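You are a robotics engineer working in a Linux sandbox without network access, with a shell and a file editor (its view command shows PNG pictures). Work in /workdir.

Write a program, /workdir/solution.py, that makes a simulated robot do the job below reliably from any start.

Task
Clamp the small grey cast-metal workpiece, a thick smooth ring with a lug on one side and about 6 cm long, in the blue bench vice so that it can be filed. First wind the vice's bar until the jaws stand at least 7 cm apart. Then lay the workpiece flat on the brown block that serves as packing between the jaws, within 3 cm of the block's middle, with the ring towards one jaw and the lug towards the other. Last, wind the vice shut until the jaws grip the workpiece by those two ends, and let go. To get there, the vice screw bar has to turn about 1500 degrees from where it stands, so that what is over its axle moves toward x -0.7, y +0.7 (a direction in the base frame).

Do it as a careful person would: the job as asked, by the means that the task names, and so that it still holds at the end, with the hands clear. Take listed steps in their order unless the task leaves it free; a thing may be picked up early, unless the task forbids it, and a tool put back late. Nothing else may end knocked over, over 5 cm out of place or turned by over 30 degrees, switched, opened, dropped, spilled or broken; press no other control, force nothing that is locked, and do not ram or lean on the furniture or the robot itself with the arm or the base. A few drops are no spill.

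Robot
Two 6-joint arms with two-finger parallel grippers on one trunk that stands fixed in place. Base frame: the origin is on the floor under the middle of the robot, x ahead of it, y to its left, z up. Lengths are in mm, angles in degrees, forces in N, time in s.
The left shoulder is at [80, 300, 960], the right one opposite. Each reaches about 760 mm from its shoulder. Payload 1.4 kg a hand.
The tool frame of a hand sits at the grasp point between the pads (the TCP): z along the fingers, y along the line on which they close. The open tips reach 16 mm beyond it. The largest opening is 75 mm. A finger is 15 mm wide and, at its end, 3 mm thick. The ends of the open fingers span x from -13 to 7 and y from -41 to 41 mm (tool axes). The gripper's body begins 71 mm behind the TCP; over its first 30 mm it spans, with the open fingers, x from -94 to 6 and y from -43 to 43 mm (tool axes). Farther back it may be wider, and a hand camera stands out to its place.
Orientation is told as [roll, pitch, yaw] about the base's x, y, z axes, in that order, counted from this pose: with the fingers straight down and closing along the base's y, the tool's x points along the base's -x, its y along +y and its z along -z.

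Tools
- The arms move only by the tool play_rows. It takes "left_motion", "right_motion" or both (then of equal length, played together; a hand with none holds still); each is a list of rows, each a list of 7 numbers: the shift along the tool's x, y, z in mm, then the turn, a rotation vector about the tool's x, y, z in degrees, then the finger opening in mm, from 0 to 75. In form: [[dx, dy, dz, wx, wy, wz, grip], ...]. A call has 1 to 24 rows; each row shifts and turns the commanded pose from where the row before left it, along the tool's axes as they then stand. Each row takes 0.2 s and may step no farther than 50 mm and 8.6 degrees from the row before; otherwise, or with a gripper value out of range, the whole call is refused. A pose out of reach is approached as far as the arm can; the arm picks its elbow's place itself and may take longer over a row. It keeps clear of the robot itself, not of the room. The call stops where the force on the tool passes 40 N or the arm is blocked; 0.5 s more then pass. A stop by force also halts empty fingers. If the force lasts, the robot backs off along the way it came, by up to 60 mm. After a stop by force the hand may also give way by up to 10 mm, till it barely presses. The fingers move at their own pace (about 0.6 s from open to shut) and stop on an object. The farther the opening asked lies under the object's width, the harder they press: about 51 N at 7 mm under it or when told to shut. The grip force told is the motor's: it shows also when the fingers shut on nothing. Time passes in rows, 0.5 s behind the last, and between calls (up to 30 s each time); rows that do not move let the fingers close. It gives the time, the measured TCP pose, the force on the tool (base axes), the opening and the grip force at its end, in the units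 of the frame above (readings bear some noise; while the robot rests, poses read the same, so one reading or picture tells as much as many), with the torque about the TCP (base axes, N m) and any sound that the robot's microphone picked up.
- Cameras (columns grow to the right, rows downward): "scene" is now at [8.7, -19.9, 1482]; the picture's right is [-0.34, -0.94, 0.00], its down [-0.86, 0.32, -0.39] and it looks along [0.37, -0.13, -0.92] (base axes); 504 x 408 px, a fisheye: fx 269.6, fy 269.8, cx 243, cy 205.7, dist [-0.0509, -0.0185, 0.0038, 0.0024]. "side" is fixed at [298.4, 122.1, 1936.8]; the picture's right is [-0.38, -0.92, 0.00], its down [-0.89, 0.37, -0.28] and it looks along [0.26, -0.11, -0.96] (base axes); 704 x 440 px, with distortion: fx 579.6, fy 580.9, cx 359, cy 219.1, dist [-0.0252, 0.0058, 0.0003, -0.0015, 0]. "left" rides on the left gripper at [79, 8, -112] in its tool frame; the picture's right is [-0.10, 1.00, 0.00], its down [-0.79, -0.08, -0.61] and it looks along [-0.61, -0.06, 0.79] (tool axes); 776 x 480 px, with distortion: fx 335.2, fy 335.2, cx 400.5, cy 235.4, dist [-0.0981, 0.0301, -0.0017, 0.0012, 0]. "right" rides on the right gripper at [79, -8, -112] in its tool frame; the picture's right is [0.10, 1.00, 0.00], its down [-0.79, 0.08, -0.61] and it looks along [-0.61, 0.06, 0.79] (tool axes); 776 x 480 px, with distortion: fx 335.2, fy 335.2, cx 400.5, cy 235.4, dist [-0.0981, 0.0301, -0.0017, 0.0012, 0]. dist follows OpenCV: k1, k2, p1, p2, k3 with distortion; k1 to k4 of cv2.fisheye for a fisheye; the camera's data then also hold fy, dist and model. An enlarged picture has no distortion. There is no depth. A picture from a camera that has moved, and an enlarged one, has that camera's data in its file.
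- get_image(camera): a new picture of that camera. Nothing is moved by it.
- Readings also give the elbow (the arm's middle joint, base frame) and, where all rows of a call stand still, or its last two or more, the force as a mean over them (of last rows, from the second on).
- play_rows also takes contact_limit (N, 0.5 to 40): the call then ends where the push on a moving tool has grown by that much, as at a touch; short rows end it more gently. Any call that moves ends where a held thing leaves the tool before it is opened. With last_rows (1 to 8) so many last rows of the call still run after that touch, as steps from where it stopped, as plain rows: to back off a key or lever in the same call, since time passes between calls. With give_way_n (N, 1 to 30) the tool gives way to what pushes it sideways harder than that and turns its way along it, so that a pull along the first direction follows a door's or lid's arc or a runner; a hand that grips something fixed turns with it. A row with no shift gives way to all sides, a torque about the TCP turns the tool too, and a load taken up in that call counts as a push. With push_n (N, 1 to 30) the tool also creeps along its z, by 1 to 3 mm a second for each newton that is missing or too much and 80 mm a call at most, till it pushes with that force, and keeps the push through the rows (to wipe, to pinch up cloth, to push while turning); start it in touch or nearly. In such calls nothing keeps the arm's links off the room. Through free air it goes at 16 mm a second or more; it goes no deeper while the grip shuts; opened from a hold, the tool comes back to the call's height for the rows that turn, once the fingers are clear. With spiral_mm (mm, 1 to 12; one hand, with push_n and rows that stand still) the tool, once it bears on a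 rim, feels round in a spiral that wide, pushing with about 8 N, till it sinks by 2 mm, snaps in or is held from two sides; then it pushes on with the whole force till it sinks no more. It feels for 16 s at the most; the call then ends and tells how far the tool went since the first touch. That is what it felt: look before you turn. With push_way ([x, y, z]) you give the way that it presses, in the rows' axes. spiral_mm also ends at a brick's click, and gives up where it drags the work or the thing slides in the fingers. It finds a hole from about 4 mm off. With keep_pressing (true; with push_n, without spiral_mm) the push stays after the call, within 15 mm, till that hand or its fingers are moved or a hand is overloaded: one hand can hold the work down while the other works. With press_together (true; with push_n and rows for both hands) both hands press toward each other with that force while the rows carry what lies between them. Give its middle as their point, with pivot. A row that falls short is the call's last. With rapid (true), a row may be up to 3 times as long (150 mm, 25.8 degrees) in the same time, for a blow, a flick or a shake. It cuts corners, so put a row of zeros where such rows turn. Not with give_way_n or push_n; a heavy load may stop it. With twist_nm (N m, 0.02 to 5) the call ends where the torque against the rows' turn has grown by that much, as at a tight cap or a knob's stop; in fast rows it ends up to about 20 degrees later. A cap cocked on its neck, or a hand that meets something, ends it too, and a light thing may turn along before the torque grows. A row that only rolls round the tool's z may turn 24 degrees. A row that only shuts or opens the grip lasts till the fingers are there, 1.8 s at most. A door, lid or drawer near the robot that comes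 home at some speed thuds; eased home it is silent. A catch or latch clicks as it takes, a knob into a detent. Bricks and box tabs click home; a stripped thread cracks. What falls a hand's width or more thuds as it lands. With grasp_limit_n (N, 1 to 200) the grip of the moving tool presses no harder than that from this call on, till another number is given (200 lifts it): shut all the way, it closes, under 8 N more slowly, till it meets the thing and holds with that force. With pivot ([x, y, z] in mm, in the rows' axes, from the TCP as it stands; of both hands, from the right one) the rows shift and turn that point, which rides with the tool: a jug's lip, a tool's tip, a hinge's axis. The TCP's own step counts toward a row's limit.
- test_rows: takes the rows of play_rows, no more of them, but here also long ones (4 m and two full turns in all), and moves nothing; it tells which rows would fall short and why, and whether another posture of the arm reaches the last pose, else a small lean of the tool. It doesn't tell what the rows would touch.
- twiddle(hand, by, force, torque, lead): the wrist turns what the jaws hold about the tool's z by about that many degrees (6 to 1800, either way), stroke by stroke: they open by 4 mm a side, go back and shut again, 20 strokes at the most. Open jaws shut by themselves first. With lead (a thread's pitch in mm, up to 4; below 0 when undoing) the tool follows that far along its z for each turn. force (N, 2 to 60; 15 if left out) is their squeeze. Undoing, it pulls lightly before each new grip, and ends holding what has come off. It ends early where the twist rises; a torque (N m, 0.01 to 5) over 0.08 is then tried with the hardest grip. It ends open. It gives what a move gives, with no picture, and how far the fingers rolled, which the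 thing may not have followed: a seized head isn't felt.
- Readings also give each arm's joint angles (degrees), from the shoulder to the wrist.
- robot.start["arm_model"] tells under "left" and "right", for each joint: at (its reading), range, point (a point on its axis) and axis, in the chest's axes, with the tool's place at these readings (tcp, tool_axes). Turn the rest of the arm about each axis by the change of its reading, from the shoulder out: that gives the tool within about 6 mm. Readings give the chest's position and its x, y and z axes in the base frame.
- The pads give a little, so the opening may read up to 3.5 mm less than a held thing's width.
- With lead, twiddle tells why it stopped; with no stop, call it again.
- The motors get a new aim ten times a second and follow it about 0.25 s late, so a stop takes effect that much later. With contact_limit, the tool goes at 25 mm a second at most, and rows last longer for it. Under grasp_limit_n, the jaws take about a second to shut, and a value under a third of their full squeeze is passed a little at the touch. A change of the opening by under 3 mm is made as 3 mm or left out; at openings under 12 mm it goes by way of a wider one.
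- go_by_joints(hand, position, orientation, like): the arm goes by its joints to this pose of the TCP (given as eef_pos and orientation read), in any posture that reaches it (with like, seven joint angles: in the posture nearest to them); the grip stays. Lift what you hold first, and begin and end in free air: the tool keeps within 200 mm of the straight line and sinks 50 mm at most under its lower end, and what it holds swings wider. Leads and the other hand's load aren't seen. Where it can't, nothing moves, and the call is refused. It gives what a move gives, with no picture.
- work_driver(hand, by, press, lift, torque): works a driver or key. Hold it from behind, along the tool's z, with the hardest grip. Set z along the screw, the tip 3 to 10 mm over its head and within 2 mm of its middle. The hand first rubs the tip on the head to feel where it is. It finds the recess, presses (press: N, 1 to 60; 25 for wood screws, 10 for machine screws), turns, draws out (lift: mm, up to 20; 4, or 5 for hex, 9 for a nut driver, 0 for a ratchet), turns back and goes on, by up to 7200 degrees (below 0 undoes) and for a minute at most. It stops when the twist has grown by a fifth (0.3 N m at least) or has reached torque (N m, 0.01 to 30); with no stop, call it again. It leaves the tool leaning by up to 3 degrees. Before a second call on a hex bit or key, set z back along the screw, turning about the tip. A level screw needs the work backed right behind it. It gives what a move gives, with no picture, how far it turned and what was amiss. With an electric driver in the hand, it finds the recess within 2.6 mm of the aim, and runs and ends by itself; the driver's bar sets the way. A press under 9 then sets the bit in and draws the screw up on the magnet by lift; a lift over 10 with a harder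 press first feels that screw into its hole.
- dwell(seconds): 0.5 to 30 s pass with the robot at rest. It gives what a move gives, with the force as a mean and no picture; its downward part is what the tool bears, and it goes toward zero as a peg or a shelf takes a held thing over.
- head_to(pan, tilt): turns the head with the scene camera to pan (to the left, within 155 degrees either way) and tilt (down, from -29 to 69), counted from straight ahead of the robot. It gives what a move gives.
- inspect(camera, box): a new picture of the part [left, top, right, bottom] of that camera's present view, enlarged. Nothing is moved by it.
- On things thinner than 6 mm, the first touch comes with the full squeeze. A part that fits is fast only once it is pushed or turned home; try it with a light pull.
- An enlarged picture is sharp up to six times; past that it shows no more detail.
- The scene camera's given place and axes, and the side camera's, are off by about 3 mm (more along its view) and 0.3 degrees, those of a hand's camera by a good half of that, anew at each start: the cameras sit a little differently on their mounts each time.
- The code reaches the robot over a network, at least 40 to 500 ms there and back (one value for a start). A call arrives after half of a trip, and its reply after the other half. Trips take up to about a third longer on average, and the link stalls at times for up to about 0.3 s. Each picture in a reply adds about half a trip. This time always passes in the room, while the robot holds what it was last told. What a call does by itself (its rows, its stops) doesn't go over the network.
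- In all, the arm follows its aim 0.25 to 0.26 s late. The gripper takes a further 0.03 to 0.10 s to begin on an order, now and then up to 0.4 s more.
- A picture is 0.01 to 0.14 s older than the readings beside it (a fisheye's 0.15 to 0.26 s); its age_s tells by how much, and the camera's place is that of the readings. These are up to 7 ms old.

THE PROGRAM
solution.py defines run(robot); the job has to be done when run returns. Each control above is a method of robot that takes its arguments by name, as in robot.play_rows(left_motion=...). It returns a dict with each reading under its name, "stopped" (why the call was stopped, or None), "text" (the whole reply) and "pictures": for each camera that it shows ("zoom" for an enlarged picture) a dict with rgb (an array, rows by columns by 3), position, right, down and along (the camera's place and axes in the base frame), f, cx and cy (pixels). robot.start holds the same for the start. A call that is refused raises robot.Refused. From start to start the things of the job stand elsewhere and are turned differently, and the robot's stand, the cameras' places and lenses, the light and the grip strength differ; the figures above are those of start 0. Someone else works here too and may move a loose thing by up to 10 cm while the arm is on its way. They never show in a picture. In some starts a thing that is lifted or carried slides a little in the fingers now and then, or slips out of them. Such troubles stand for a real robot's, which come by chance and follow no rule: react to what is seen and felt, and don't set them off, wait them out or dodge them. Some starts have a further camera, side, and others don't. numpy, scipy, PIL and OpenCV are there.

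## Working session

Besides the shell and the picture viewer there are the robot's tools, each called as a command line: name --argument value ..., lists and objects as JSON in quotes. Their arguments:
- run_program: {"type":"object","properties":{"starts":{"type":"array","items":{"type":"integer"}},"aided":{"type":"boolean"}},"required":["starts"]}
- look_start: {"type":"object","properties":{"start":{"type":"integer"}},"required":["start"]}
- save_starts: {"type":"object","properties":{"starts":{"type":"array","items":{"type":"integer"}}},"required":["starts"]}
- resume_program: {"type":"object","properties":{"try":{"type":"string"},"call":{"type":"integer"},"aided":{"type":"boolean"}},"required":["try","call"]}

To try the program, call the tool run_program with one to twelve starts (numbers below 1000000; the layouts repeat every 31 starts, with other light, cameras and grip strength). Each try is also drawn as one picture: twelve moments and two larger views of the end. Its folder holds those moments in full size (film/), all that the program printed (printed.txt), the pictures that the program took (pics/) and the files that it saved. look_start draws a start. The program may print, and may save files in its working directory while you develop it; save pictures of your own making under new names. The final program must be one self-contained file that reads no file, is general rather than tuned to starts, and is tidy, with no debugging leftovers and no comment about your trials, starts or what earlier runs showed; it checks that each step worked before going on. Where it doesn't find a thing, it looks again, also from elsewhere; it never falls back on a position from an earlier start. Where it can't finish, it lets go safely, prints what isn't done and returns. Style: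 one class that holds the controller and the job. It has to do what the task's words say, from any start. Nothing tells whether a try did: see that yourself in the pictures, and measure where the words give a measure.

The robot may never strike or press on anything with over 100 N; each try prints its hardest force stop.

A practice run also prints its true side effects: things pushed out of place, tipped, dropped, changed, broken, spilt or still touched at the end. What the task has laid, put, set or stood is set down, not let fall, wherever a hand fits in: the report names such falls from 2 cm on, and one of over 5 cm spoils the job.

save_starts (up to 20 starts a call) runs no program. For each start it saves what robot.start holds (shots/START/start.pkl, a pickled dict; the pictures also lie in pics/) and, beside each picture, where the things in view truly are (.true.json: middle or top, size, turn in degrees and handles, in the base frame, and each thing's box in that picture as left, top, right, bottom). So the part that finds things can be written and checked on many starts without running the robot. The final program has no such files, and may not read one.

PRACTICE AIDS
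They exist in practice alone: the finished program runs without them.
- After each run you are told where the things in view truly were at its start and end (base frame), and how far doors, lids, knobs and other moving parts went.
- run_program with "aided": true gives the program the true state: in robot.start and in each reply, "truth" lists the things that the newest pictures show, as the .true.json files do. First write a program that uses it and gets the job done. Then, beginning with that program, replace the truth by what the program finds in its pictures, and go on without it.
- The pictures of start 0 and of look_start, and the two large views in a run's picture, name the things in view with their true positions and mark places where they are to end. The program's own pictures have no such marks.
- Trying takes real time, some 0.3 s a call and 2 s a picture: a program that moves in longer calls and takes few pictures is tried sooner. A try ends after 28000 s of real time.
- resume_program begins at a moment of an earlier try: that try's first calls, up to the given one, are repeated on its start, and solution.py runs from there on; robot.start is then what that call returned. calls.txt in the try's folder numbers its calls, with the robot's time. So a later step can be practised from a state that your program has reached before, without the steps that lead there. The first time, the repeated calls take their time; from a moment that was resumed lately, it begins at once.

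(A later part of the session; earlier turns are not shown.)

run_program --starts '[564855,422191,396327,449489,254112,670469,792391,160823,773988,55732,457584,659695]'

```text
start 564855: the program ran to its end; ended at 226 s after 136 calls; force stops 0; side effects: none; picture: runs/054_start564855/film.png
truly, at the start (base frame, mm): vice screw bar middle [475.0, -70.0, 914.0], turned to 3000.0 degrees (shut 0.0, open 200.0); cast alloy bracket middle [806.0, 86.0, 877.0], turned 48.0 degrees; sanding block middle [572.0, -70.0, 945.0], turned -90.0 degrees; front wheel axle middle [630.0, 259.0, 878.0], turned 0.0 degrees; axle nut middle [630.0, 167.0, 878.0], turned 0.0 degrees; vice jaw middle [550.0, -70.0, 938.0], slid to 50.0 (shut 0.0, open 80.0); greasy drive sprocket middle [690.0, 260.0, 873.0], turned -90.0 degrees
truly, at the end (base frame, mm): vice screw bar middle [466.0, -70.0, 914.0], turned to 3532.6 degrees (shut 0.0, open 200.0); cast alloy bracket middle [569.0, -77.0, 969.0], turned 0.0 degrees; sanding block middle [563.0, -70.0, 945.0], turned -90.0 degrees; front wheel axle middle [630.0, 259.0, 878.0], turned 0.0 degrees; axle nut middle [630.0, 167.0, 878.0], turned 0.0 degrees; vice jaw middle [541.0, -70.0, 938.0], slid to 58.9 (shut 0.0, open 80.0)
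truly, parts that move: vice screw bar turns from 0 (shut) to 200 (open) degrees: 3000 at the start, 3000 to 4479.2 on the way, 3532.6 at the end; vice jaw slides from 0 (shut) to 80 (open) mm: 50 at the start, 50 to 74.7 on the way, 58.9 at the end; kitchen scale tare button slides from 0 (shut) to 2 (open) mm: -0 at the start, -0 to -0 on the way, -0 at the end; bench grinder switch turns from -7 (shut) to 7 (open) degrees: -7 at the start, -7 to -7 on the way, -7 at the end; bench grinder wheels turns from 0 (shut) to 180 (open) degrees: 0 at the start, 0 to 0 on the way, 0 at the end
The workpiece is clamped in the vice.

start 422191: the program ran to its end; ended at 248 s after 152 calls; force stops 0; side effects: none; picture: runs/054_start422191/film.png
truly, at the start (base frame, mm): vice screw bar middle [392.0, 4.0, 914.0], turned to 3000.0 degrees (shut 0.0, open 200.0); cast alloy bracket middle [654.0, -133.0, 877.0], turned -100.0 degrees; sanding block middle [461.0, -65.0, 945.0], turned -135.0 degrees; red sorting tray middle [354.0, -523.0, 978.0], turned -135.0 degrees; vice jaw middle [445.0, -49.0, 938.0], slid to 50.0 (shut 0.0, open 80.0); axle nut middle [670.0, 62.0, 878.0], turned -45.0 degrees; yellow sorting tray middle [258.0, -619.0, 978.0], turned -131.0 degrees; front wheel axle middle [735.0, 127.0, 878.0], turned -45.0 degrees; rusty exhaust hanger middle [799.0, -233.0, 885.0], turned -60.0 degrees; degreaser spray bottle middle [502.0, -658.0, 1072.0], turned -135.0 degrees; top tool cabinet drawer middle [203.0, -670.0, 863.0], slid to 0.0 (shut 0.0, open 375.0); greasy drive sprocket middle [778.0, 85.0, 873.0], turned -135.0 degrees; bench grinder switch middle [831.0, -364.0, 896.0], turned to -7.0 degrees (shut -7.0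, open 7.0); second tool cabinet drawer middle [203.0, -670.0, 755.0], slid to 0.0 (shut 0.0, open 375.0); degreaser spray bottle trigger middle [524.0, -636.0, 1140.0], turned to -0.0 degrees (shut 0.0, open 20.0)
truly, at the end (base frame, mm): vice screw bar middle [386.0, 10.0, 914.0], turned to 3532.8 degrees (shut 0.0, open 200.0); cast alloy bracket middle [458.0, -64.0, 969.0], turned -45.0 degrees; sanding block middle [455.0, -59.0, 945.0], turned -135.0 degrees; red sorting tray middle [354.0, -523.0, 978.0], turned -135.0 degrees; vice jaw middle [439.0, -43.0, 938.0], slid to 58.9 (shut 0.0, open 80.0); yellow sorting tray middle [258.0, -619.0, 978.0], turned -131.0 degrees; degreaser spray bottle trigger middle [524.0, -636.0, 1140.0], turned to -0.0 degrees (shut 0.0, open 20.0); degreaser spray bottle middle [502.0, -658.0, 1072.0], turned -135.0 degrees; top tool cabinet drawer middle [203.0, -670.0, 863.0], slid to 0.0 (shut 0.0, open 375.0)
truly, parts that move: vice screw bar turns from 0 (shut) to 200 (open) degrees: 3000 at the start, 3000 to 4487.8 on the way, 3532.8 at the end; vice jaw slides from 0 (shut) to 80 (open) mm: 50 at the start, 50 to 74.8 on the way, 58.9 at the end; top tool cabinet drawer slides from 0 (shut) to 375 (open) mm: 0 at the start, 0 to 0 on the way, 0 at the end; bench grinder switch turns from -7 (shut) to 7 (open) degrees: -7 at the start, -7 to -7 on the way, -7 at the end; second tool cabinet drawer slides from 0 (shut) to 375 (open) mm: 0 at the start, 0 to 0 on the way, 0 at the end; degreaser spray bottle trigger turns from 0 (shut) to 20 (open) degrees: -0 at the start, -0 to -0 on the way, -0 at the end; kitchen scale tare button slides from 0 (shut) to 2 (open) mm: -0 at the start, -0 to -0 on the way, -0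 at the end; bench grinder wheels turns from 0 (shut) to 180 (open) degrees: 0 at the start, 0 to 0 on the way, 0 at the end
The workpiece is clamped in the vice.

start 396327: the program ran to its end; ended at 209 s after 131 calls; force stops 0; side effects: none; picture: runs/054_start396327/film.png
truly, at the start (base frame, mm): vice screw bar middle [475.0, -20.0, 914.0], turned to 3000.0 degrees (shut 0.0, open 200.0); cast alloy bracket middle [705.0, 87.0, 877.0], turned -155.0 degrees; sanding block middle [572.0, -20.0, 945.0], turned -90.0 degrees; front wheel axle middle [630.0, 309.0, 878.0], turned 0.0 degrees; axle nut middle [630.0, 217.0, 878.0], turned 0.0 degrees; greasy drive sprocket middle [690.0, 310.0, 873.0], turned -90.0 degrees; vice jaw middle [550.0, -20.0, 938.0], slid to 50.0 (shut 0.0, open 80.0); red sorting tray middle [820.0, -420.0, 978.0], turned -90.0 degrees; kitchen scale tare button middle [844.0, 265.0, 887.0], slid to -0.0 (shut 0.0, open 2.0)
truly, at the end (base frame, mm): vice screw bar middle [466.0, -20.0, 914.0], turned to 3533.0 degrees (shut 0.0, open 200.0); cast alloy bracket middle [568.0, -20.0, 969.0], turned -180.0 degrees; sanding block middle [563.0, -20.0, 945.0], turned -90.0 degrees; front wheel axle middle [630.0, 309.0, 878.0], turned 0.0 degrees; vice jaw middle [541.0, -20.0, 938.0], slid to 58.9 (shut 0.0, open 80.0); axle nut middle [630.0, 217.0, 878.0], turned 0.0 degrees
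truly, parts that move: vice screw bar turns from 0 (shut) to 200 (open) degrees: 3000 at the start, 3000 to 4483.6 on the way, 3533 at the end; vice jaw slides from 0 (shut) to 80 (open) mm: 50 at the start, 50 to 74.7 on the way, 58.9 at the end; kitchen scale tare button slides from 0 (shut) to 2 (open) mm: -0 at the start, -0 to -0 on the way, -0 at the end; bench grinder switch turns from -7 (shut) to 7 (open) degrees: -7 at the start, -7 to -7 on the way, -7 at the end; bench grinder wheels turns from 0 (shut) to 180 (open) degrees: 0 at the start, 0 to 0 on the way, 0 at the end
The workpiece is clamped in the vice.

start 449489: the program ran to its end; ended at 220 s after 134 calls; force stops 0; side effects: none; picture: runs/054_start449489/film.png
truly, at the start (base frame, mm): vice screw bar middle [475.0, -170.0, 914.0], turned to 3000.0 degrees (shut 0.0, open 200.0); cast alloy bracket middle [634.0, -49.0, 877.0], turned 65.0 degrees; sanding block middle [572.0, -170.0, 945.0], turned -90.0 degrees; vice jaw middle [550.0, -170.0, 938.0], slid to 50.0 (shut 0.0, open 80.0); front wheel axle middle [630.0, 159.0, 878.0], turned 0.0 degrees; greasy drive sprocket middle [690.0, 160.0, 873.0], turned -90.0 degrees; axle nut middle [630.0, 67.0, 878.0], turned 0.0 degrees
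truly, at the end (base frame, mm): vice screw bar middle [466.0, -170.0, 914.0], turned to 3532.4 degrees (shut 0.0, open 200.0); cast alloy bracket middle [569.0, -187.0, 969.0], turned 0.0 degrees; sanding block middle [563.0, -171.0, 945.0], turned -90.0 degrees; front wheel axle middle [630.0, 159.0, 878.0], turned 0.0 degrees
truly, parts that move: vice screw bar turns from 0 (shut) to 200 (open) degrees: 3000 at the start, 3000 to 4490.3 on the way, 3532.4 at the end; vice jaw slides from 0 (shut) to 80 (open) mm: 50 at the start, 50 to 74.8 on the way, 58.9 at the end; kitchen scale tare button slides from 0 (shut) to 2 (open) mm: -0 at the start, -0 to -0 on the way, -0 at the end; bench grinder switch turns from -7 (shut) to 7 (open) degrees: -7 at the start, -7 to -7 on the way, -7 at the end
The workpiece is clamped in the vice.

start 254112: the program ran to its end; ended at 249 s after 153 calls; force stops 0; side effects: none; picture: runs/054_start254112/film.png
truly, at the start (base frame, mm): vice screw bar middle [525.0, -70.0, 914.0], turned to 3000.0 degrees (shut 0.0, open 200.0); cast alloy bracket middle [818.0, 130.0, 877.0], turned 62.0 degrees; sanding block middle [622.0, -70.0, 945.0], turned -90.0 degrees; front wheel axle middle [680.0, 259.0, 878.0], turned 0.0 degrees; vice jaw middle [600.0, -70.0, 938.0], slid to 50.0 (shut 0.0, open 80.0); axle nut middle [680.0, 167.0, 878.0], turned 0.0 degrees; greasy drive sprocket middle [740.0, 260.0, 873.0], turned -90.0 degrees
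truly, at the end (base frame, mm): vice screw bar middle [516.0, -70.0, 914.0], turned to 3532.8 degrees (shut 0.0, open 200.0); cast alloy bracket middle [619.0, -55.0, 969.0], turned 0.0 degrees; sanding block middle [613.0, -70.0, 945.0], turned -90.0 degrees
truly, parts that move: vice screw bar turns from 0 (shut) to 200 (open) degrees: 3000 at the start, 3000 to 4486.9 on the way, 3532.8 at the end; vice jaw slides from 0 (shut) to 80 (open) mm: 50 at the start, 50 to 74.8 on the way, 58.9 at the end; kitchen scale tare button slides from 0 (shut) to 2 (open) mm: -0 at the start, -0 to -0 on the way, -0 at the end; bench grinder switch turns from -7 (shut) to 7 (open) degrees: -7 at the start, -7 to -7 on the way, -7 at the end; bench grinder wheels turns from 0 (shut) to 180 (open) degrees: 0 at the start, 0 to 0 on the way, 0 at the end
The workpiece is clamped in the vice.

start 670469: the program ran to its end; ended at 174 s after 115 calls; force stops 0; side effects: none; picture: runs/054_start670469/film.png
truly, at the start (base frame, mm): vice screw bar middle [425.0, -70.0, 914.0], turned to 3000.0 degrees (shut 0.0, open 200.0); cast alloy bracket middle [577.0, 62.0, 877.0], turned 106.0 degrees; sanding block middle [522.0, -70.0, 945.0], turned -90.0 degrees; front wheel axle middle [580.0, 259.0, 878.0], turned 0.0 degrees; axle nut middle [580.0, 167.0, 878.0], turned 0.0 degrees; greasy drive sprocket middle [640.0, 260.0, 873.0], turned -90.0 degrees; vice jaw middle [500.0, -70.0, 938.0], slid to 50.0 (shut 0.0, open 80.0); red sorting tray middle [770.0, -470.0, 978.0], turned -90.0 degrees
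truly, at the end (base frame, mm): vice screw bar middle [416.0, -70.0, 914.0], turned to 3532.6 degrees (shut 0.0, open 200.0); cast alloy bracket middle [518.0, -57.0, 969.0], turned -180.0 degrees; sanding block middle [513.0, -70.0, 945.0], turned -90.0 degrees; front wheel axle middle [580.0, 259.0, 878.0], turned 0.0 degrees; axle nut middle [580.0, 167.0, 878.0], turned 0.0 degrees; greasy drive sprocket middle [640.0, 260.0, 873.0], turned -90.0 degrees; vice jaw middle [491.0, -70.0, 938.0], slid to 58.9 (shut 0.0, open 80.0)
truly, parts that move: vice screw bar turns from 0 (shut) to 200 (open) degrees: 3000 at the start, 3000 to 4488.1 on the way, 3532.6 at the end; vice jaw slides from 0 (shut) to 80 (open) mm: 50 at the start, 50 to 74.8 on the way, 58.9 at the end; kitchen scale tare button slides from 0 (shut) to 2 (open) mm: -0 at the start, -0 to -0 on the way, -0 at the end; bench grinder switch turns from -7 (shut) to 7 (open) degrees: -7 at the start, -7 to -7 on the way, -7 at the end
The workpiece is clamped in the vice.

start 792391: the program ran to its end; ended at 273 s after 167 calls; force stops 0; side effects: none; picture: runs/054_start792391/film.png
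truly, at the start (base frame, mm): vice screw bar middle [562.0, -32.0, 914.0], turned to 3000.0 degrees (shut 0.0, open 200.0); cast alloy bracket middle [704.0, 238.0, 877.0], turned 139.0 degrees; sanding block middle [631.0, 37.0, 945.0], turned -45.0 degrees; front wheel axle middle [439.0, 310.0, 878.0], turned 45.0 degrees; greasy drive sprocket middle [481.0, 354.0, 873.0], turned -45.0 degrees; axle nut middle [504.0, 245.0, 878.0], turned 45.0 degrees; kitchen scale tare button middle [622.0, 431.0, 887.0], slid to -0.0 (shut 0.0, open 2.0); vice jaw middle [615.0, 21.0, 938.0], slid to 50.0 (shut 0.0, open 80.0); kitchen scale middle [643.0, 530.0, 877.0], turned -45.0 degrees; round engine cover middle [466.0, 697.0, 877.0], turned -25.0 degrees
truly, at the end (base frame, mm): vice screw bar middle [556.0, -38.0, 914.0], turned to 3533.8 degrees (shut 0.0, open 200.0); cast alloy bracket middle [620.0, 42.0, 969.0], turned 45.0 degrees; sanding block middle [624.0, 30.0, 945.0], turned -45.0 degrees; front wheel axle middle [439.0, 310.0, 878.0], turned 45.0 degrees; greasy drive sprocket middle [481.0, 354.0, 873.0], turned -45.0 degrees; axle nut middle [504.0, 245.0, 878.0], turned 45.0 degrees; kitchen scale tare button middle [622.0, 431.0, 887.0], slid to -0.0 (shut 0.0, open 2.0); round engine cover middle [466.0, 697.0, 877.0], turned -25.0 degrees
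truly, parts that move: vice screw bar turns from 0 (shut) to 200 (open) degrees: 3000 at the start, 3000 to 4492.9 on the way, 3533.8 at the end; kitchen scale tare button slides from 0 (shut) to 2 (open) mm: -0 at the start, -0 to -0 on the way, -0 at the end; vice jaw slides from 0 (shut) to 80 (open) mm: 50 at the start, 50 to 74.9 on the way, 58.9 at the end; bench grinder switch turns from -7 (shut) to 7 (open) degrees: -7 at the start, -7 to -7 on the way, -7 at the end; bench grinder wheels turns from 0 (shut) to 180 (open) degrees: 0 at the start, 0 to 0 on the way, 0 at the end
The workpiece is clamped in the vice.

start 160823: the program ran to its end; ended at 216 s after 139 calls; force stops 0; side effects: none; picture: runs/054_start160823/film.png
truly, at the start (base frame, mm): vice screw bar middle [475.0, -120.0, 914.0], turned to 3000.0 degrees (shut 0.0, open 200.0); cast alloy bracket middle [720.0, 126.0, 877.0], turned 160.0 degrees; sanding block middle [572.0, -120.0, 945.0], turned -90.0 degrees; vice jaw middle [550.0, -120.0, 938.0], slid to 50.0 (shut 0.0, open 80.0); front wheel axle middle [630.0, 209.0, 878.0], turned 0.0 degrees; axle nut middle [630.0, 117.0, 878.0], turned 0.0 degrees; greasy drive sprocket middle [690.0, 210.0, 873.0], turned -90.0 degrees
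truly, at the end (base frame, mm): vice screw bar middle [466.0, -120.0, 914.0], turned to 3532.4 degrees (shut 0.0, open 200.0); cast alloy bracket middle [568.0, -118.0, 969.0], turned -180.0 degrees; sanding block middle [563.0, -120.0, 945.0], turned -90.0 degrees; front wheel axle middle [630.0, 209.0, 878.0], turned 0.0 degrees; vice jaw middle [541.0, -120.0, 938.0], slid to 58.9 (shut 0.0, open 80.0); axle nut middle [630.0, 117.0, 878.0], turned 0.0 degrees
truly, parts that move: vice screw bar turns from 0 (shut) to 200 (open) degrees: 3000 at the start, 3000 to 4485.7 on the way, 3532.4 at the end; vice jaw slides from 0 (shut) to 80 (open) mm: 50 at the start, 50 to 74.8 on the way, 58.9 at the end; kitchen scale tare button slides from 0 (shut) to 2 (open) mm: -0 at the start, -0 to -0 on the way, -0 at the end; bench grinder switch turns from -7 (shut) to 7 (open) degrees: -7 at the start, -7 to -7 on the way, -7 at the end
The workpiece is clamped in the vice.

start 773988: the program ran to its end; ended at 207 s after 139 calls; force stops 0; side effects: none; picture: runs/054_start773988/film.png
truly, at the start (base frame, mm): vice screw bar middle [475.0, -70.0, 914.0], turned to 3000.0 degrees (shut 0.0, open 200.0); cast alloy bracket middle [670.0, 81.0, 877.0], turned -158.0 degrees; sanding block middle [572.0, -70.0, 945.0], turned -90.0 degrees; front wheel axle middle [630.0, 259.0, 878.0], turned 0.0 degrees; axle nut middle [630.0, 167.0, 878.0], turned 0.0 degrees; vice jaw middle [550.0, -70.0, 938.0], slid to 50.0 (shut 0.0, open 80.0); greasy drive sprocket middle [690.0, 260.0, 873.0], turned -90.0 degrees
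truly, at the end (base frame, mm): vice screw bar middle [466.0, -70.0, 914.0], turned to 3533.0 degrees (shut 0.0, open 200.0); cast alloy bracket middle [568.0, -53.0, 969.0], turned -180.0 degrees; sanding block middle [563.0, -70.0, 945.0], turned -90.0 degrees; front wheel axle middle [630.0, 259.0, 878.0], turned 0.0 degrees; vice jaw middle [541.0, -70.0, 938.0], slid to 58.9 (shut 0.0, open 80.0); axle nut middle [630.0, 167.0, 878.0], turned 0.0 degrees
truly, parts that move: vice screw bar turns from 0 (shut) to 200 (open) degrees: 3000 at the start, 3000 to 4480.4 on the way, 3533 at the end; vice jaw slides from 0 (shut) to 80 (open) mm: 50 at the start, 50 to 74.7 on the way, 58.9 at the end; kitchen scale tare button slides from 0 (shut) to 2 (open) mm: -0 at the start, -0 to -0 on the way, -0 at the end; bench grinder switch turns from -7 (shut) to 7 (open) degrees: -7 at the start, -7 to -7 on the way, -7 at the end
The workpiece is clamped in the vice.

start 55732: the program ran to its end; ended at 217 s after 136 calls; force stops 0; side effects: none; picture: runs/054_start55732/film.png
truly, at the start (base frame, mm): vice screw bar middle [475.0, -70.0, 914.0], turned to 3000.0 degrees (shut 0.0, open 200.0); cast alloy bracket middle [749.0, 144.0, 877.0], turned 156.0 degrees; sanding block middle [572.0, -70.0, 945.0], turned -90.0 degrees; front wheel axle middle [630.0, 259.0, 878.0], turned 0.0 degrees; axle nut middle [630.0, 167.0, 878.0], turned 0.0 degrees; vice jaw middle [550.0, -70.0, 938.0], slid to 50.0 (shut 0.0, open 80.0); greasy drive sprocket middle [690.0, 260.0, 873.0], turned -90.0 degrees
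truly, at the end (base frame, mm): vice screw bar middle [466.0, -70.0, 914.0], turned to 3533.2 degrees (shut 0.0, open 200.0); cast alloy bracket middle [568.0, -55.0, 969.0], turned -180.0 degrees; sanding block middle [563.0, -70.0, 945.0], turned -90.0 degrees; front wheel axle middle [630.0, 259.0, 878.0], turned 0.0 degrees; vice jaw middle [541.0, -70.0, 938.0], slid to 58.9 (shut 0.0, open 80.0); axle nut middle [630.0, 167.0, 878.0], turned 0.0 degrees
truly, parts that move: vice screw bar turns from 0 (shut) to 200 (open) degrees: 3000 at the start, 3000 to 4481.7 on the way, 3533.2 at the end; vice jaw slides from 0 (shut) to 80 (open) mm: 50 at the start, 50 to 74.7 on the way, 58.9 at the end; kitchen scale tare button slides from 0 (shut) to 2 (open) mm: -0 at the start, -0 to -0 on the way, -0 at the end; bench grinder switch turns from -7 (shut) to 7 (open) degrees: -7 at the start, -7 to -7 on the way, -7 at the end; bench grinder wheels turns from 0 (shut) to 180 (open) degrees: 0 at the start, 0 to 0 on the way, 0 at the end
The workpiece is clamped in the vice.

start 457584: the program ran to its end; ended at 250 s after 154 calls; force stops 0; side effects: none; picture: runs/054_start457584/film.png
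truly, at the start (base frame, mm): vice screw bar middle [633.0, -103.0, 914.0], turned to 3000.0 degrees (shut 0.0, open 200.0); cast alloy bracket middle [702.0, 147.0, 877.0], turned 68.0 degrees; sanding block middle [701.0, -34.0, 945.0], turned -45.0 degrees; front wheel axle middle [510.0, 240.0, 878.0], turned 45.0 degrees; greasy drive sprocket middle [552.0, 283.0, 873.0], turned -45.0 degrees; axle nut middle [575.0, 175.0, 878.0], turned 45.0 degrees; vice jaw middle [686.0, -50.0, 938.0], slid to 50.0 (shut 0.0, open 80.0); kitchen scale tare button middle [692.0, 360.0, 887.0], slid to -0.0 (shut 0.0, open 2.0); round engine cover middle [536.0, 627.0, 877.0], turned -25.0 degrees; kitchen scale middle [714.0, 460.0, 877.0], turned -45.0 degrees
truly, at the end (base frame, mm): vice screw bar middle [626.0, -109.0, 914.0], turned to 3533.1 degrees (shut 0.0, open 200.0); cast alloy bracket middle [687.0, -25.0, 969.0], turned 45.0 degrees; sanding block middle [695.0, -40.0, 945.0], turned -45.0 degrees; front wheel axle middle [510.0, 240.0, 878.0], turned 45.0 degrees; greasy drive sprocket middle [552.0, 283.0, 873.0], turned -45.0 degrees; axle nut middle [575.0, 175.0, 878.0], turned 45.0 degrees
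truly, parts that move: vice screw bar turns from 0 (shut) to 200 (open) degrees: 3000 at the start, 3000 to 4672.2 on the way, 3533.1 at the end; vice jaw slides from 0 (shut) to 80 (open) mm: 50 at the start, 50 to 77.9 on the way, 58.9 at the end; kitchen scale tare button slides from 0 (shut) to 2 (open) mm: -0 at the start, -0 to -0 on the way, -0 at the end; bench grinder switch turns from -7 (shut) to 7 (open) degrees: -7 at the start, -7 to -7 on the way, -7 at the end; bench grinder wheels turns from 0 (shut) to 180 (open) degrees: 0 at the start, 0 to 0 on the way, 0 at the end
The workpiece is clamped in the vice.

start 659695: the program ran to its end; ended at 208 s after 117 calls; force stops 0; side effects: none; picture: runs/054_start659695/film.png
truly, at the start (base frame, mm): vice screw bar middle [421.0, 180.0, 914.0], turned to 3000.0 degrees (shut 0.0, open 200.0); cast alloy bracket middle [536.0, 477.0, 877.0], turned 97.0 degrees; sanding block middle [489.0, 249.0, 945.0], turned -45.0 degrees; axle nut middle [363.0, 457.0, 878.0], turned 45.0 degrees; vice jaw middle [473.0, 233.0, 938.0], slid to 50.0 (shut 0.0, open 80.0); front wheel axle middle [298.0, 523.0, 878.0], turned 45.0 degrees; greasy drive sprocket middle [339.0, 566.0, 873.0], turned -45.0 degrees; kitchen scale tare button middle [480.0, 643.0, 887.0], slid to -0.0 (shut 0.0, open 2.0)
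truly, at the end (base frame, mm): vice screw bar middle [414.0, 174.0, 914.0], turned to 3532.5 degrees (shut 0.0, open 200.0); cast alloy bracket middle [488.0, 245.0, 969.0], turned 45.0 degrees; sanding block middle [484.0, 242.0, 945.0], turned -45.0 degrees; front wheel axle middle [298.0, 523.0, 878.0], turned 45.0 degrees; greasy drive sprocket middle [339.0, 566.0, 873.0], turned -45.0 degrees; kitchen scale tare button middle [480.0, 643.0, 887.0], slid to -0.0 (shut 0.0, open 2.0); vice jaw middle [467.0, 227.0, 938.0], slid to 58.9 (shut 0.0, open 80.0)
truly, parts that move: vice screw bar turns from 0 (shut) to 200 (open) degrees: 3000 at the start, 3000 to 4500.7 on the way, 3532.5 at the end; vice jaw slides from 0 (shut) to 80 (open) mm: 50 at the start, 50 to 75 on the way, 58.9 at the end; kitchen scale tare button slides from 0 (shut) to 2 (open) mm: -0 at the start, -0 to -0 on the way, -0 at the end; bench grinder switch turns from -7 (shut) to 7 (open) degrees: -7 at the start, -7 to -7 on the way, -7 at the end; bench grinder wheels turns from 0 (shut) to 180 (open) degrees: 0 at the start, 0 to 0 on the way, 0 at the end
The workpiece is clamped in the vice.
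```

run_program --starts '[841083,490684,237908,929727,352777,604651,975992,855146,234810,910649,149409,83758]'

```text
start 841083: the program ran to its end; ended at 196 s after 119 calls; force stops 0; side effects: none; picture: runs/055_start841083/film.png
truly, at the start (base frame, mm): vice screw bar middle [425.0, -120.0, 914.0], turned to 3000.0 degrees (shut 0.0, open 200.0); cast alloy bracket middle [626.0, 15.0, 877.0], turned -39.0 degrees; sanding block middle [522.0, -120.0, 945.0], turned -90.0 degrees; front wheel axle middle [580.0, 209.0, 878.0], turned 0.0 degrees; vice jaw middle [500.0, -120.0, 938.0], slid to 50.0 (shut 0.0, open 80.0); axle nut middle [580.0, 117.0, 878.0], turned 0.0 degrees; greasy drive sprocket middle [640.0, 210.0, 873.0], turned -90.0 degrees; kitchen scale tare button middle [794.0, 165.0, 887.0], slid to -0.0 (shut 0.0, open 2.0); red sorting tray middle [770.0, -520.0, 978.0], turned -90.0 degrees
truly, at the end (base frame, mm): vice screw bar middle [416.0, -120.0, 914.0], turned to 3532.4 degrees (shut 0.0, open 200.0); cast alloy bracket middle [519.0, -105.0, 969.0], turned 0.0 degrees; sanding block middle [513.0, -120.0, 945.0], turned -90.0 degrees; front wheel axle middle [580.0, 209.0, 878.0], turned 0.0 degrees; axle nut middle [580.0, 117.0, 878.0], turned 0.0 degrees; greasy drive sprocket middle [640.0, 210.0, 873.0], turned -90.0 degrees
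truly, parts that move: vice screw bar turns from 0 (shut) to 200 (open) degrees: 3000 at the start, 3000 to 4489.6 on the way, 3532.4 at the end; vice jaw slides from 0 (shut) to 80 (open) mm: 50 at the start, 50 to 74.8 on the way, 58.9 at the end; kitchen scale tare button slides from 0 (shut) to 2 (open) mm: -0 at the start, -0 to -0 on the way, -0 at the end; bench grinder switch turns from -7 (shut) to 7 (open) degrees: -7 at the start, -7 to -7 on the way, -7 at the end
The workpiece is clamped in the vice.

start 490684: the program ran to its end; ended at 328 s after 158 calls; force stops 0; side effects: none; picture: runs/055_start490684/film.png
truly, at the start (base frame, mm): vice screw bar middle [475.0, -170.0, 914.0], turned to 3000.0 degrees (shut 0.0, open 200.0); cast alloy bracket middle [715.0, 73.0, 877.0], turned -89.0 degrees; sanding block middle [572.0, -170.0, 945.0], turned -90.0 degrees; vice jaw middle [550.0, -170.0, 938.0], slid to 50.0 (shut 0.0, open 80.0); front wheel axle middle [630.0, 159.0, 878.0], turned 0.0 degrees; greasy drive sprocket middle [690.0, 160.0, 873.0], turned -90.0 degrees; axle nut middle [630.0, 67.0, 878.0], turned 0.0 degrees
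truly, at the end (base frame, mm): vice screw bar middle [466.0, -170.0, 914.0], turned to 3532.3 degrees (shut 0.0, open 200.0); cast alloy bracket middle [569.0, -172.0, 969.0], turned 0.0 degrees; sanding block middle [563.0, -170.0, 945.0], turned -90.0 degrees; vice jaw middle [541.0, -170.0, 938.0], slid to 58.9 (shut 0.0, open 80.0)
truly, parts that move: vice screw bar turns from 0 (shut) to 200 (open) degrees: 3000 at the start, 3000 to 4493.4 on the way, 3532.3 at the end; vice jaw slides from 0 (shut) to 80 (open) mm: 50 at the start, 50 to 74.9 on the way, 58.9 at the end; kitchen scale tare button slides from 0 (shut) to 2 (open) mm: -0 at the start, -0 to -0 on the way, -0 at the end; bench grinder switch turns from -7 (shut) to 7 (open) degrees: -7 at the start, -7 to -7 on the way, -7 at the end
The workpiece is clamped in the vice.

start 237908: the program ran to its end; ended at 209 s after 143 calls; force stops 0; side effects: none; picture: runs/055_start237908/film.png
truly, at the start (base frame, mm): vice screw bar middle [425.0, -70.0, 914.0], turned to 3000.0 degrees (shut 0.0, open 200.0); cast alloy bracket middle [682.0, 100.0, 877.0], turned -56.0 degrees; sanding block middle [522.0, -70.0, 945.0], turned -90.0 degrees; front wheel axle middle [580.0, 259.0, 878.0], turned 0.0 degrees; axle nut middle [580.0, 167.0, 878.0], turned 0.0 degrees; greasy drive sprocket middle [640.0, 260.0, 873.0], turned -90.0 degrees; vice jaw middle [500.0, -70.0, 938.0], slid to 50.0 (shut 0.0, open 80.0); kitchen scale tare button middle [794.0, 215.0, 887.0], slid to -0.0 (shut 0.0, open 2.0); red sorting tray middle [770.0, -470.0, 978.0], turned -90.0 degrees
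truly, at the end (base frame, mm): vice screw bar middle [416.0, -70.0, 914.0], turned to 3532.7 degrees (shut 0.0, open 200.0); cast alloy bracket middle [519.0, -72.0, 969.0], turned 0.0 degrees; sanding block middle [513.0, -70.0, 945.0], turned -90.0 degrees; front wheel axle middle [580.0, 259.0, 878.0], turned 0.0 degrees; axle nut middle [580.0, 167.0, 878.0], turned 0.0 degrees; greasy drive sprocket middle [640.0, 260.0, 873.0], turned -90.0 degrees; vice jaw middle [491.0, -70.0, 938.0], slid to 58.9 (shut 0.0, open 80.0)
truly, parts that move: vice screw bar turns from 0 (shut) to 200 (open) degrees: 3000 at the start, 3000 to 4489.6 on the way, 3532.7 at the end; vice jaw slides from 0 (shut) to 80 (open) mm: 50 at the start, 50 to 74.8 on the way, 58.9 at the end; kitchen scale tare button slides from 0 (shut) to 2 (open) mm: -0 at the start, -0 to -0 on the way, -0 at the end; bench grinder switch turns from -7 (shut) to 7 (open) degrees: -7 at the start, -7 to -7 on the way, -7 at the end; bench grinder wheels turns from 0 (shut) to 180 (open) degrees: 0 at the start, 0 to 0 on the way, 0 at the end
The workpiece is clamped in the vice.

start 929727: the program ran to its end; ended at 280 s after 135 calls; force stops 0; side effects: none; picture: runs/055_start929727/film.png
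truly, at the start (base frame, mm): vice screw bar middle [475.0, -120.0, 914.0], turned to 3000.0 degrees (shut 0.0, open 200.0); cast alloy bracket middle [632.0, 50.0, 877.0], turned 88.0 degrees; sanding block middle [572.0, -120.0, 945.0], turned -90.0 degrees; vice jaw middle [550.0, -120.0, 938.0], slid to 50.0 (shut 0.0, open 80.0); front wheel axle middle [630.0, 209.0, 878.0], turned 0.0 degrees; axle nut middle [630.0, 117.0, 878.0], turned 0.0 degrees; greasy drive sprocket middle [690.0, 210.0, 873.0], turned -90.0 degrees
truly, at the end (base frame, mm): vice screw bar middle [466.0, -120.0, 914.0], turned to 3533.4 degrees (shut 0.0, open 200.0); cast alloy bracket middle [568.0, -122.0, 969.0], turned -180.0 degrees; sanding block middle [564.0, -120.0, 945.0], turned -90.0 degrees; front wheel axle middle [630.0, 209.0, 878.0], turned 0.0 degrees; vice jaw middle [541.0, -120.0, 938.0], slid to 58.9 (shut 0.0, open 80.0)
truly, parts that move: vice screw bar turns from 0 (shut) to 200 (open) degrees: 3000 at the start, 3000 to 4485.9 on the way, 3533.4 at the end; vice jaw slides from 0 (shut) to 80 (open) mm: 50 at the start, 50 to 74.8 on the way, 58.9 at the end; kitchen scale tare button slides from 0 (shut) to 2 (open) mm: -0 at the start, -0 to -0 on the way, -0 at the end; bench grinder switch turns from -7 (shut) to 7 (open) degrees: -7 at the start, -7 to -7 on the way, -7 at the end
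The workpiece is clamped in the vice.

start 352777: the program ran to its end; ended at 254 s after 158 calls; force stops 0; side effects: none; picture: runs/055_start352777/film.png
truly, at the start (base frame, mm): vice screw bar middle [392.0, 4.0, 914.0], turned to 3000.0 degrees (shut 0.0, open 200.0); cast alloy bracket middle [684.0, -92.0, 877.0], turned 180.0 degrees; sanding block middle [461.0, -65.0, 945.0], turned -135.0 degrees; red sorting tray middle [354.0, -523.0, 978.0], turned -135.0 degrees; vice jaw middle [445.0, -49.0, 938.0], slid to 50.0 (shut 0.0, open 80.0); yellow sorting tray middle [258.0, -619.0, 978.0], turned -131.0 degrees; axle nut middle [670.0, 62.0, 878.0], turned -45.0 degrees; front wheel axle middle [735.0, 127.0, 878.0], turned -45.0 degrees; degreaser spray bottle middle [502.0, -658.0, 1072.0], turned -135.0 degrees; rusty exhaust hanger middle [799.0, -233.0, 885.0], turned -60.0 degrees; top tool cabinet drawer middle [203.0, -670.0, 863.0], slid to 0.0 (shut 0.0, open 375.0); bench grinder switch middle [831.0, -364.0, 896.0], turned to -7.0 degrees (shut -7.0, open 7.0); greasy drive sprocket middle [778.0, 85.0, 873.0], turned -135.0 degrees; second tool cabinet drawer middle [203.0, -670.0, 755.0], slid to 0.0 (shut 0.0, open 375.0); degreaser spray bottle trigger middle [524.0, -636.0, 1140.0], turned to -0.0 degrees (shut 0.0, open 20.0)
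truly, at the end (base frame, mm): vice screw bar middle [386.0, 10.0, 914.0], turned to 3532.5 degrees (shut 0.0, open 200.0); cast alloy bracket middle [460.0, -61.0, 969.0], turned -45.0 degrees; sanding block middle [455.0, -59.0, 945.0], turned -135.0 degrees; red sorting tray middle [354.0, -523.0, 978.0], turned -135.0 degrees; yellow sorting tray middle [258.0, -619.0, 978.0], turned -131.0 degrees; vice jaw middle [439.0, -43.0, 938.0], slid to 58.9 (shut 0.0, open 80.0); degreaser spray bottle trigger middle [524.0, -636.0, 1140.0], turned to -0.0 degrees (shut 0.0, open 20.0); degreaser spray bottle middle [502.0, -658.0, 1072.0], turned -135.0 degrees; top tool cabinet drawer middle [203.0, -670.0, 863.0], slid to 0.0 (shut 0.0, open 375.0)
truly, parts that move: vice screw bar turns from 0 (shut) to 200 (open) degrees: 3000 at the start, 3000 to 4498.2 on the way, 3532.5 at the end; vice jaw slides from 0 (shut) to 80 (open) mm: 50 at the start, 50 to 75 on the way, 58.9 at the end; top tool cabinet drawer slides from 0 (shut) to 375 (open) mm: 0 at the start, 0 to 0 on the way, 0 at the end; bench grinder switch turns from -7 (shut) to 7 (open) degrees: -7 at the start, -7 to -7 on the way, -7 at the end; second tool cabinet drawer slides from 0 (shut) to 375 (open) mm: 0 at the start, 0 to 0 on the way, 0 at the end; degreaser spray bottle trigger turns from 0 (shut) to 20 (open) degrees: -0 at the start, -0 to -0 on the way, -0 at the end; kitchen scale tare button slides from 0 (shut) to 2 (open) mm: -0 at the start, -0 to -0 on the way, -0 at the end; bench grinder wheels turns from 0 (shut) to 180 (open) degrees: 0 at the start, 0 to 0 on the way, 0 at the end
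The workpiece is clamped in the vice.

start 604651: the program ran to its end; ended at 236 s after 136 calls; force stops 0; side effects: none; picture: runs/055_start604651/film.png
truly, at the start (base frame, mm): vice screw bar middle [525.0, -120.0, 914.0], turned to 3000.0 degrees (shut 0.0, open 200.0); cast alloy bracket middle [695.0, 25.0, 877.0], turned 37.0 degrees; sanding block middle [622.0, -120.0, 945.0], turned -90.0 degrees; vice jaw middle [600.0, -120.0, 938.0], slid to 50.0 (shut 0.0, open 80.0); front wheel axle middle [680.0, 209.0, 878.0], turned 0.0 degrees; axle nut middle [680.0, 117.0, 878.0], turned 0.0 degrees; greasy drive sprocket middle [740.0, 210.0, 873.0], turned -90.0 degrees
truly, at the end (base frame, mm): vice screw bar middle [516.0, -120.0, 914.0], turned to 3532.4 degrees (shut 0.0, open 200.0); cast alloy bracket middle [619.0, -109.0, 969.0], turned 0.0 degrees; sanding block middle [613.0, -120.0, 945.0], turned -90.0 degrees; vice jaw middle [591.0, -120.0, 938.0], slid to 58.9 (shut 0.0, open 80.0)
truly, parts that move: vice screw bar turns from 0 (shut) to 200 (open) degrees: 3000 at the start, 3000 to 4483 on the way, 3532.4 at the end; vice jaw slides from 0 (shut) to 80 (open) mm: 50 at the start, 50 to 74.7 on the way, 58.9 at the end; kitchen scale tare button slides from 0 (shut) to 2 (open) mm: -0 at the start, -0 to -0 on the way, -0 at the end; bench grinder switch turns from -7 (shut) to 7 (open) degrees: -7 at the start, -7 to -7 on the way, -7 at the end
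The workpiece is clamped in the vice.

start 975992: the program ran to its end; ended at 196 s after 115 calls; force stops 0; side effects: none; picture: runs/055_start975992/film.png
truly, at the start (base frame, mm): vice screw bar middle [421.0, 180.0, 914.0], turned to 3000.0 degrees (shut 0.0, open 200.0); cast alloy bracket middle [527.0, 523.0, 877.0], turned 26.0 degrees; sanding block middle [489.0, 249.0, 945.0], turned -45.0 degrees; axle nut middle [363.0, 457.0, 878.0], turned 45.0 degrees; vice jaw middle [473.0, 233.0, 938.0], slid to 50.0 (shut 0.0, open 80.0); front wheel axle middle [298.0, 523.0, 878.0], turned 45.0 degrees; greasy drive sprocket middle [339.0, 566.0, 873.0], turned -45.0 degrees; kitchen scale tare button middle [480.0, 643.0, 887.0], slid to -0.0 (shut 0.0, open 2.0)
truly, at the end (base frame, mm): vice screw bar middle [414.0, 174.0, 914.0], turned to 3532.3 degrees (shut 0.0, open 200.0); cast alloy bracket middle [487.0, 246.0, 969.0], turned 45.0 degrees; sanding block middle [483.0, 242.0, 945.0], turned -45.0 degrees; front wheel axle middle [298.0, 523.0, 878.0], turned 45.0 degrees; axle nut middle [363.0, 457.0, 878.0], turned 45.0 degrees; greasy drive sprocket middle [339.0, 566.0, 873.0], turned -45.0 degrees; kitchen scale tare button middle [480.0, 643.0, 887.0], slid to -0.0 (shut 0.0, open 2.0); vice jaw middle [467.0, 227.0, 938.0], slid to 58.9 (shut 0.0, open 80.0)
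truly, parts that move: vice screw bar turns from 0 (shut) to 200 (open) degrees: 3000 at the start, 3000 to 4497.2 on the way, 3532.3 at the end; vice jaw slides from 0 (shut) to 80 (open) mm: 50 at the start, 50 to 75 on the way, 58.9 at the end; kitchen scale tare button slides from 0 (shut) to 2 (open) mm: -0 at the start, -0 to -0 on the way, -0 at the end; bench grinder switch turns from -7 (shut) to 7 (open) degrees: -7 at the start, -7 to -7 on the way, -7 at the end; bench grinder wheels turns from 0 (shut) to 180 (open) degrees: 0 at the start, 0 to 0 on the way, 0 at the end
The workpiece is clamped in the vice.

start 855146: the program ran to its end; ended at 212 s after 139 calls; force stops 0; side effects: none; picture: runs/055_start855146/film.png
truly, at the start (base frame, mm): vice screw bar middle [475.0, -70.0, 914.0], turned to 3000.0 degrees (shut 0.0, open 200.0); cast alloy bracket middle [670.0, 81.0, 877.0], turned -158.0 degrees; sanding block middle [572.0, -70.0, 945.0], turned -90.0 degrees; front wheel axle middle [630.0, 259.0, 878.0], turned 0.0 degrees; axle nut middle [630.0, 167.0, 878.0], turned 0.0 degrees; vice jaw middle [550.0, -70.0, 938.0], slid to 50.0 (shut 0.0, open 80.0); greasy drive sprocket middle [690.0, 260.0, 873.0], turned -90.0 degrees
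truly, at the end (base frame, mm): vice screw bar middle [466.0, -70.0, 914.0], turned to 3553.4 degrees (shut 0.0, open 200.0); cast alloy bracket middle [568.0, -54.0, 969.0], turned 177.0 degrees; sanding block middle [563.0, -70.0, 945.0], turned -89.0 degrees; front wheel axle middle [630.0, 259.0, 878.0], turned 0.0 degrees; vice jaw middle [540.0, -70.0, 938.0], slid to 59.2 (shut 0.0, open 80.0); axle nut middle [630.0, 167.0, 878.0], turned 0.0 degrees
truly, parts that move: vice screw bar turns from 0 (shut) to 200 (open) degrees: 3000 at the start, 3000 to 4481.9 on the way, 3553.4 at the end; vice jaw slides from 0 (shut) to 80 (open) mm: 50 at the start, 50 to 74.7 on the way, 59.2 at the end; kitchen scale tare button slides from 0 (shut) to 2 (open) mm: -0 at the start, -0 to -0 on the way, -0 at the end; bench grinder switch turns from -7 (shut) to 7 (open) degrees: -7 at the start, -7 to -7 on the way, -7 at the end
The workpiece is clamped in the vice.

start 234810: the program ran to its end; ended at 250 s after 158 calls; force stops 0; side effects: none; picture: runs/055_start234810/film.png
truly, at the start (base frame, mm): vice screw bar middle [475.0, -170.0, 914.0], turned to 3000.0 degrees (shut 0.0, open 200.0); cast alloy bracket middle [715.0, 73.0, 877.0], turned -89.0 degrees; sanding block middle [572.0, -170.0, 945.0], turned -90.0 degrees; vice jaw middle [550.0, -170.0, 938.0], slid to 50.0 (shut 0.0, open 80.0); front wheel axle middle [630.0, 159.0, 878.0], turned 0.0 degrees; greasy drive sprocket middle [690.0, 160.0, 873.0], turned -90.0 degrees; axle nut middle [630.0, 67.0, 878.0], turned 0.0 degrees
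truly, at the end (base frame, mm): vice screw bar middle [466.0, -170.0, 914.0], turned to 3548.0 degrees (shut 0.0, open 200.0); cast alloy bracket middle [568.0, -177.0, 969.0], turned -2.0 degrees; sanding block middle [562.0, -170.0, 945.0], turned -90.0 degrees
truly, parts that move: vice screw bar turns from 0 (shut) to 200 (open) degrees: 3000 at the start, 3000 to 4487.7 on the way, 3548 at the end; vice jaw slides from 0 (shut) to 80 (open) mm: 50 at the start, 50 to 74.8 on the way, 59.1 at the end; kitchen scale tare button slides from 0 (shut) to 2 (open) mm: -0 at the start, -0 to -0 on the way, -0 at the end; bench grinder switch turns from -7 (shut) to 7 (open) degrees: -7 at the start, -7 to -7 on the way, -7 at the end
The workpiece is clamped in the vice.

start 910649: the program ran to its end; ended at 394 s after 198 calls; force stops 0; side effects: none; picture: runs/055_start910649/film.png
truly, at the start (base frame, mm): vice screw bar middle [633.0, -103.0, 914.0], turned to 3000.0 degrees (shut 0.0, open 200.0); cast alloy bracket middle [702.0, 147.0, 877.0], turned 68.0 degrees; sanding block middle [701.0, -34.0, 945.0], turned -45.0 degrees; front wheel axle middle [510.0, 240.0, 878.0], turned 45.0 degrees; greasy drive sprocket middle [552.0, 283.0, 873.0], turned -45.0 degrees; axle nut middle [575.0, 175.0, 878.0], turned 45.0 degrees; vice jaw middle [686.0, -50.0, 938.0], slid to 50.0 (shut 0.0, open 80.0); kitchen scale tare button middle [692.0, 360.0, 887.0], slid to -0.0 (shut 0.0, open 2.0); round engine cover middle [536.0, 627.0, 877.0], turned -25.0 degrees; kitchen scale middle [714.0, 460.0, 877.0], turned -45.0 degrees
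truly, at the end (base frame, mm): vice screw bar middle [626.0, -109.0, 914.0], turned to 3533.2 degrees (shut 0.0, open 200.0); cast alloy bracket middle [686.0, -24.0, 969.0], turned 45.0 degrees; sanding block middle [695.0, -40.0, 945.0], turned -45.0 degrees; front wheel axle middle [508.0, 240.0, 878.0], turned 44.0 degrees; greasy drive sprocket middle [552.0, 283.0, 873.0], turned -45.0 degrees; axle nut middle [573.0, 174.0, 878.0], turned 44.0 degrees
truly, parts that move: vice screw bar turns from 0 (shut) to 200 (open) degrees: 3000 at the start, 3000 to 4676 on the way, 3533.2 at the end; vice jaw slides from 0 (shut) to 80 (open) mm: 50 at the start, 50 to 77.9 on the way, 58.9 at the end; kitchen scale tare button slides from 0 (shut) to 2 (open) mm: -0 at the start, -0 to -0 on the way, -0 at the end; bench grinder switch turns from -7 (shut) to 7 (open) degrees: -7 at the start, -7 to -7 on the way, -7 at the end; bench grinder wheels turns from 0 (shut) to 180 (open) degrees: 0 at the start, 0 to 0 on the way, 0 at the end
Trouble while laying the workpiece on the block: the workpiece did not go down onto its place
The workpiece is clamped in the vice.

start 149409: the program ran to its end; ended at 233 s after 135 calls; force stops 0; side effects: none; picture: runs/055_start149409/film.png
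truly, at the start (base frame, mm): vice screw bar middle [475.0, -170.0, 914.0], turned to 3000.0 degrees (shut 0.0, open 200.0); cast alloy bracket middle [634.0, -49.0, 877.0], turned 65.0 degrees; sanding block middle [572.0, -170.0, 945.0], turned -90.0 degrees; vice jaw middle [550.0, -170.0, 938.0], slid to 50.0 (shut 0.0, open 80.0); front wheel axle middle [630.0, 159.0, 878.0], turned 0.0 degrees; greasy drive sprocket middle [690.0, 160.0, 873.0], turned -90.0 degrees; axle nut middle [630.0, 67.0, 878.0], turned 0.0 degrees
truly, at the end (base frame, mm): vice screw bar middle [466.0, -170.0, 914.0], turned to 3532.6 degrees (shut 0.0, open 200.0); cast alloy bracket middle [569.0, -170.0, 969.0], turned 0.0 degrees; sanding block middle [563.0, -170.0, 945.0], turned -90.0 degrees; front wheel axle middle [630.0, 159.0, 878.0], turned 0.0 degrees
truly, parts that move: vice screw bar turns from 0 (shut) to 200 (open) degrees: 3000 at the start, 3000 to 4488.7 on the way, 3532.6 at the end; vice jaw slides from 0 (shut) to 80 (open) mm: 50 at the start, 50 to 74.8 on the way, 58.9 at the end; kitchen scale tare button slides from 0 (shut) to 2 (open) mm: -0 at the start, -0 to -0 on the way, -0 at the end; bench grinder switch turns from -7 (shut) to 7 (open) degrees: -7 at the start, -7 to -7 on the way, -7 at the end
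The workpiece is clamped in the vice.

start 83758: the program ran to its end; ended at 249 s after 140 calls; force stops 0; side effects: none; picture: runs/055_start83758/film.png
truly, at the start (base frame, mm): vice screw bar middle [525.0, -120.0, 914.0], turned to 3000.0 degrees (shut 0.0, open 200.0); cast alloy bracket middle [695.0, 25.0, 877.0], turned 37.0 degrees; sanding block middle [622.0, -120.0, 945.0], turned -90.0 degrees; vice jaw middle [600.0, -120.0, 938.0], slid to 50.0 (shut 0.0, open 80.0); front wheel axle middle [680.0, 209.0, 878.0], turned 0.0 degrees; axle nut middle [680.0, 117.0, 878.0], turned 0.0 degrees; greasy drive sprocket middle [740.0, 210.0, 873.0], turned -90.0 degrees
truly, at the end (base frame, mm): vice screw bar middle [516.0, -120.0, 914.0], turned to 3532.5 degrees (shut 0.0, open 200.0); cast alloy bracket middle [619.0, -126.0, 969.0], turned 0.0 degrees; sanding block middle [613.0, -120.0, 945.0], turned -90.0 degrees
truly, parts that move: vice screw bar turns from 0 (shut) to 200 (open) degrees: 3000 at the start, 3000 to 4486.7 on the way, 3532.5 at the end; vice jaw slides from 0 (shut) to 80 (open) mm: 50 at the start, 50 to 74.8 on the way, 58.9 at the end; kitchen scale tare button slides from 0 (shut) to 2 (open) mm: -0 at the start, -0 to -0 on the way, -0 at the end; bench grinder switch turns from -7 (shut) to 7 (open) degrees: -7 at the start, -7 to -7 on the way, -7 at the end
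The workpiece is clamped in the vice.
```

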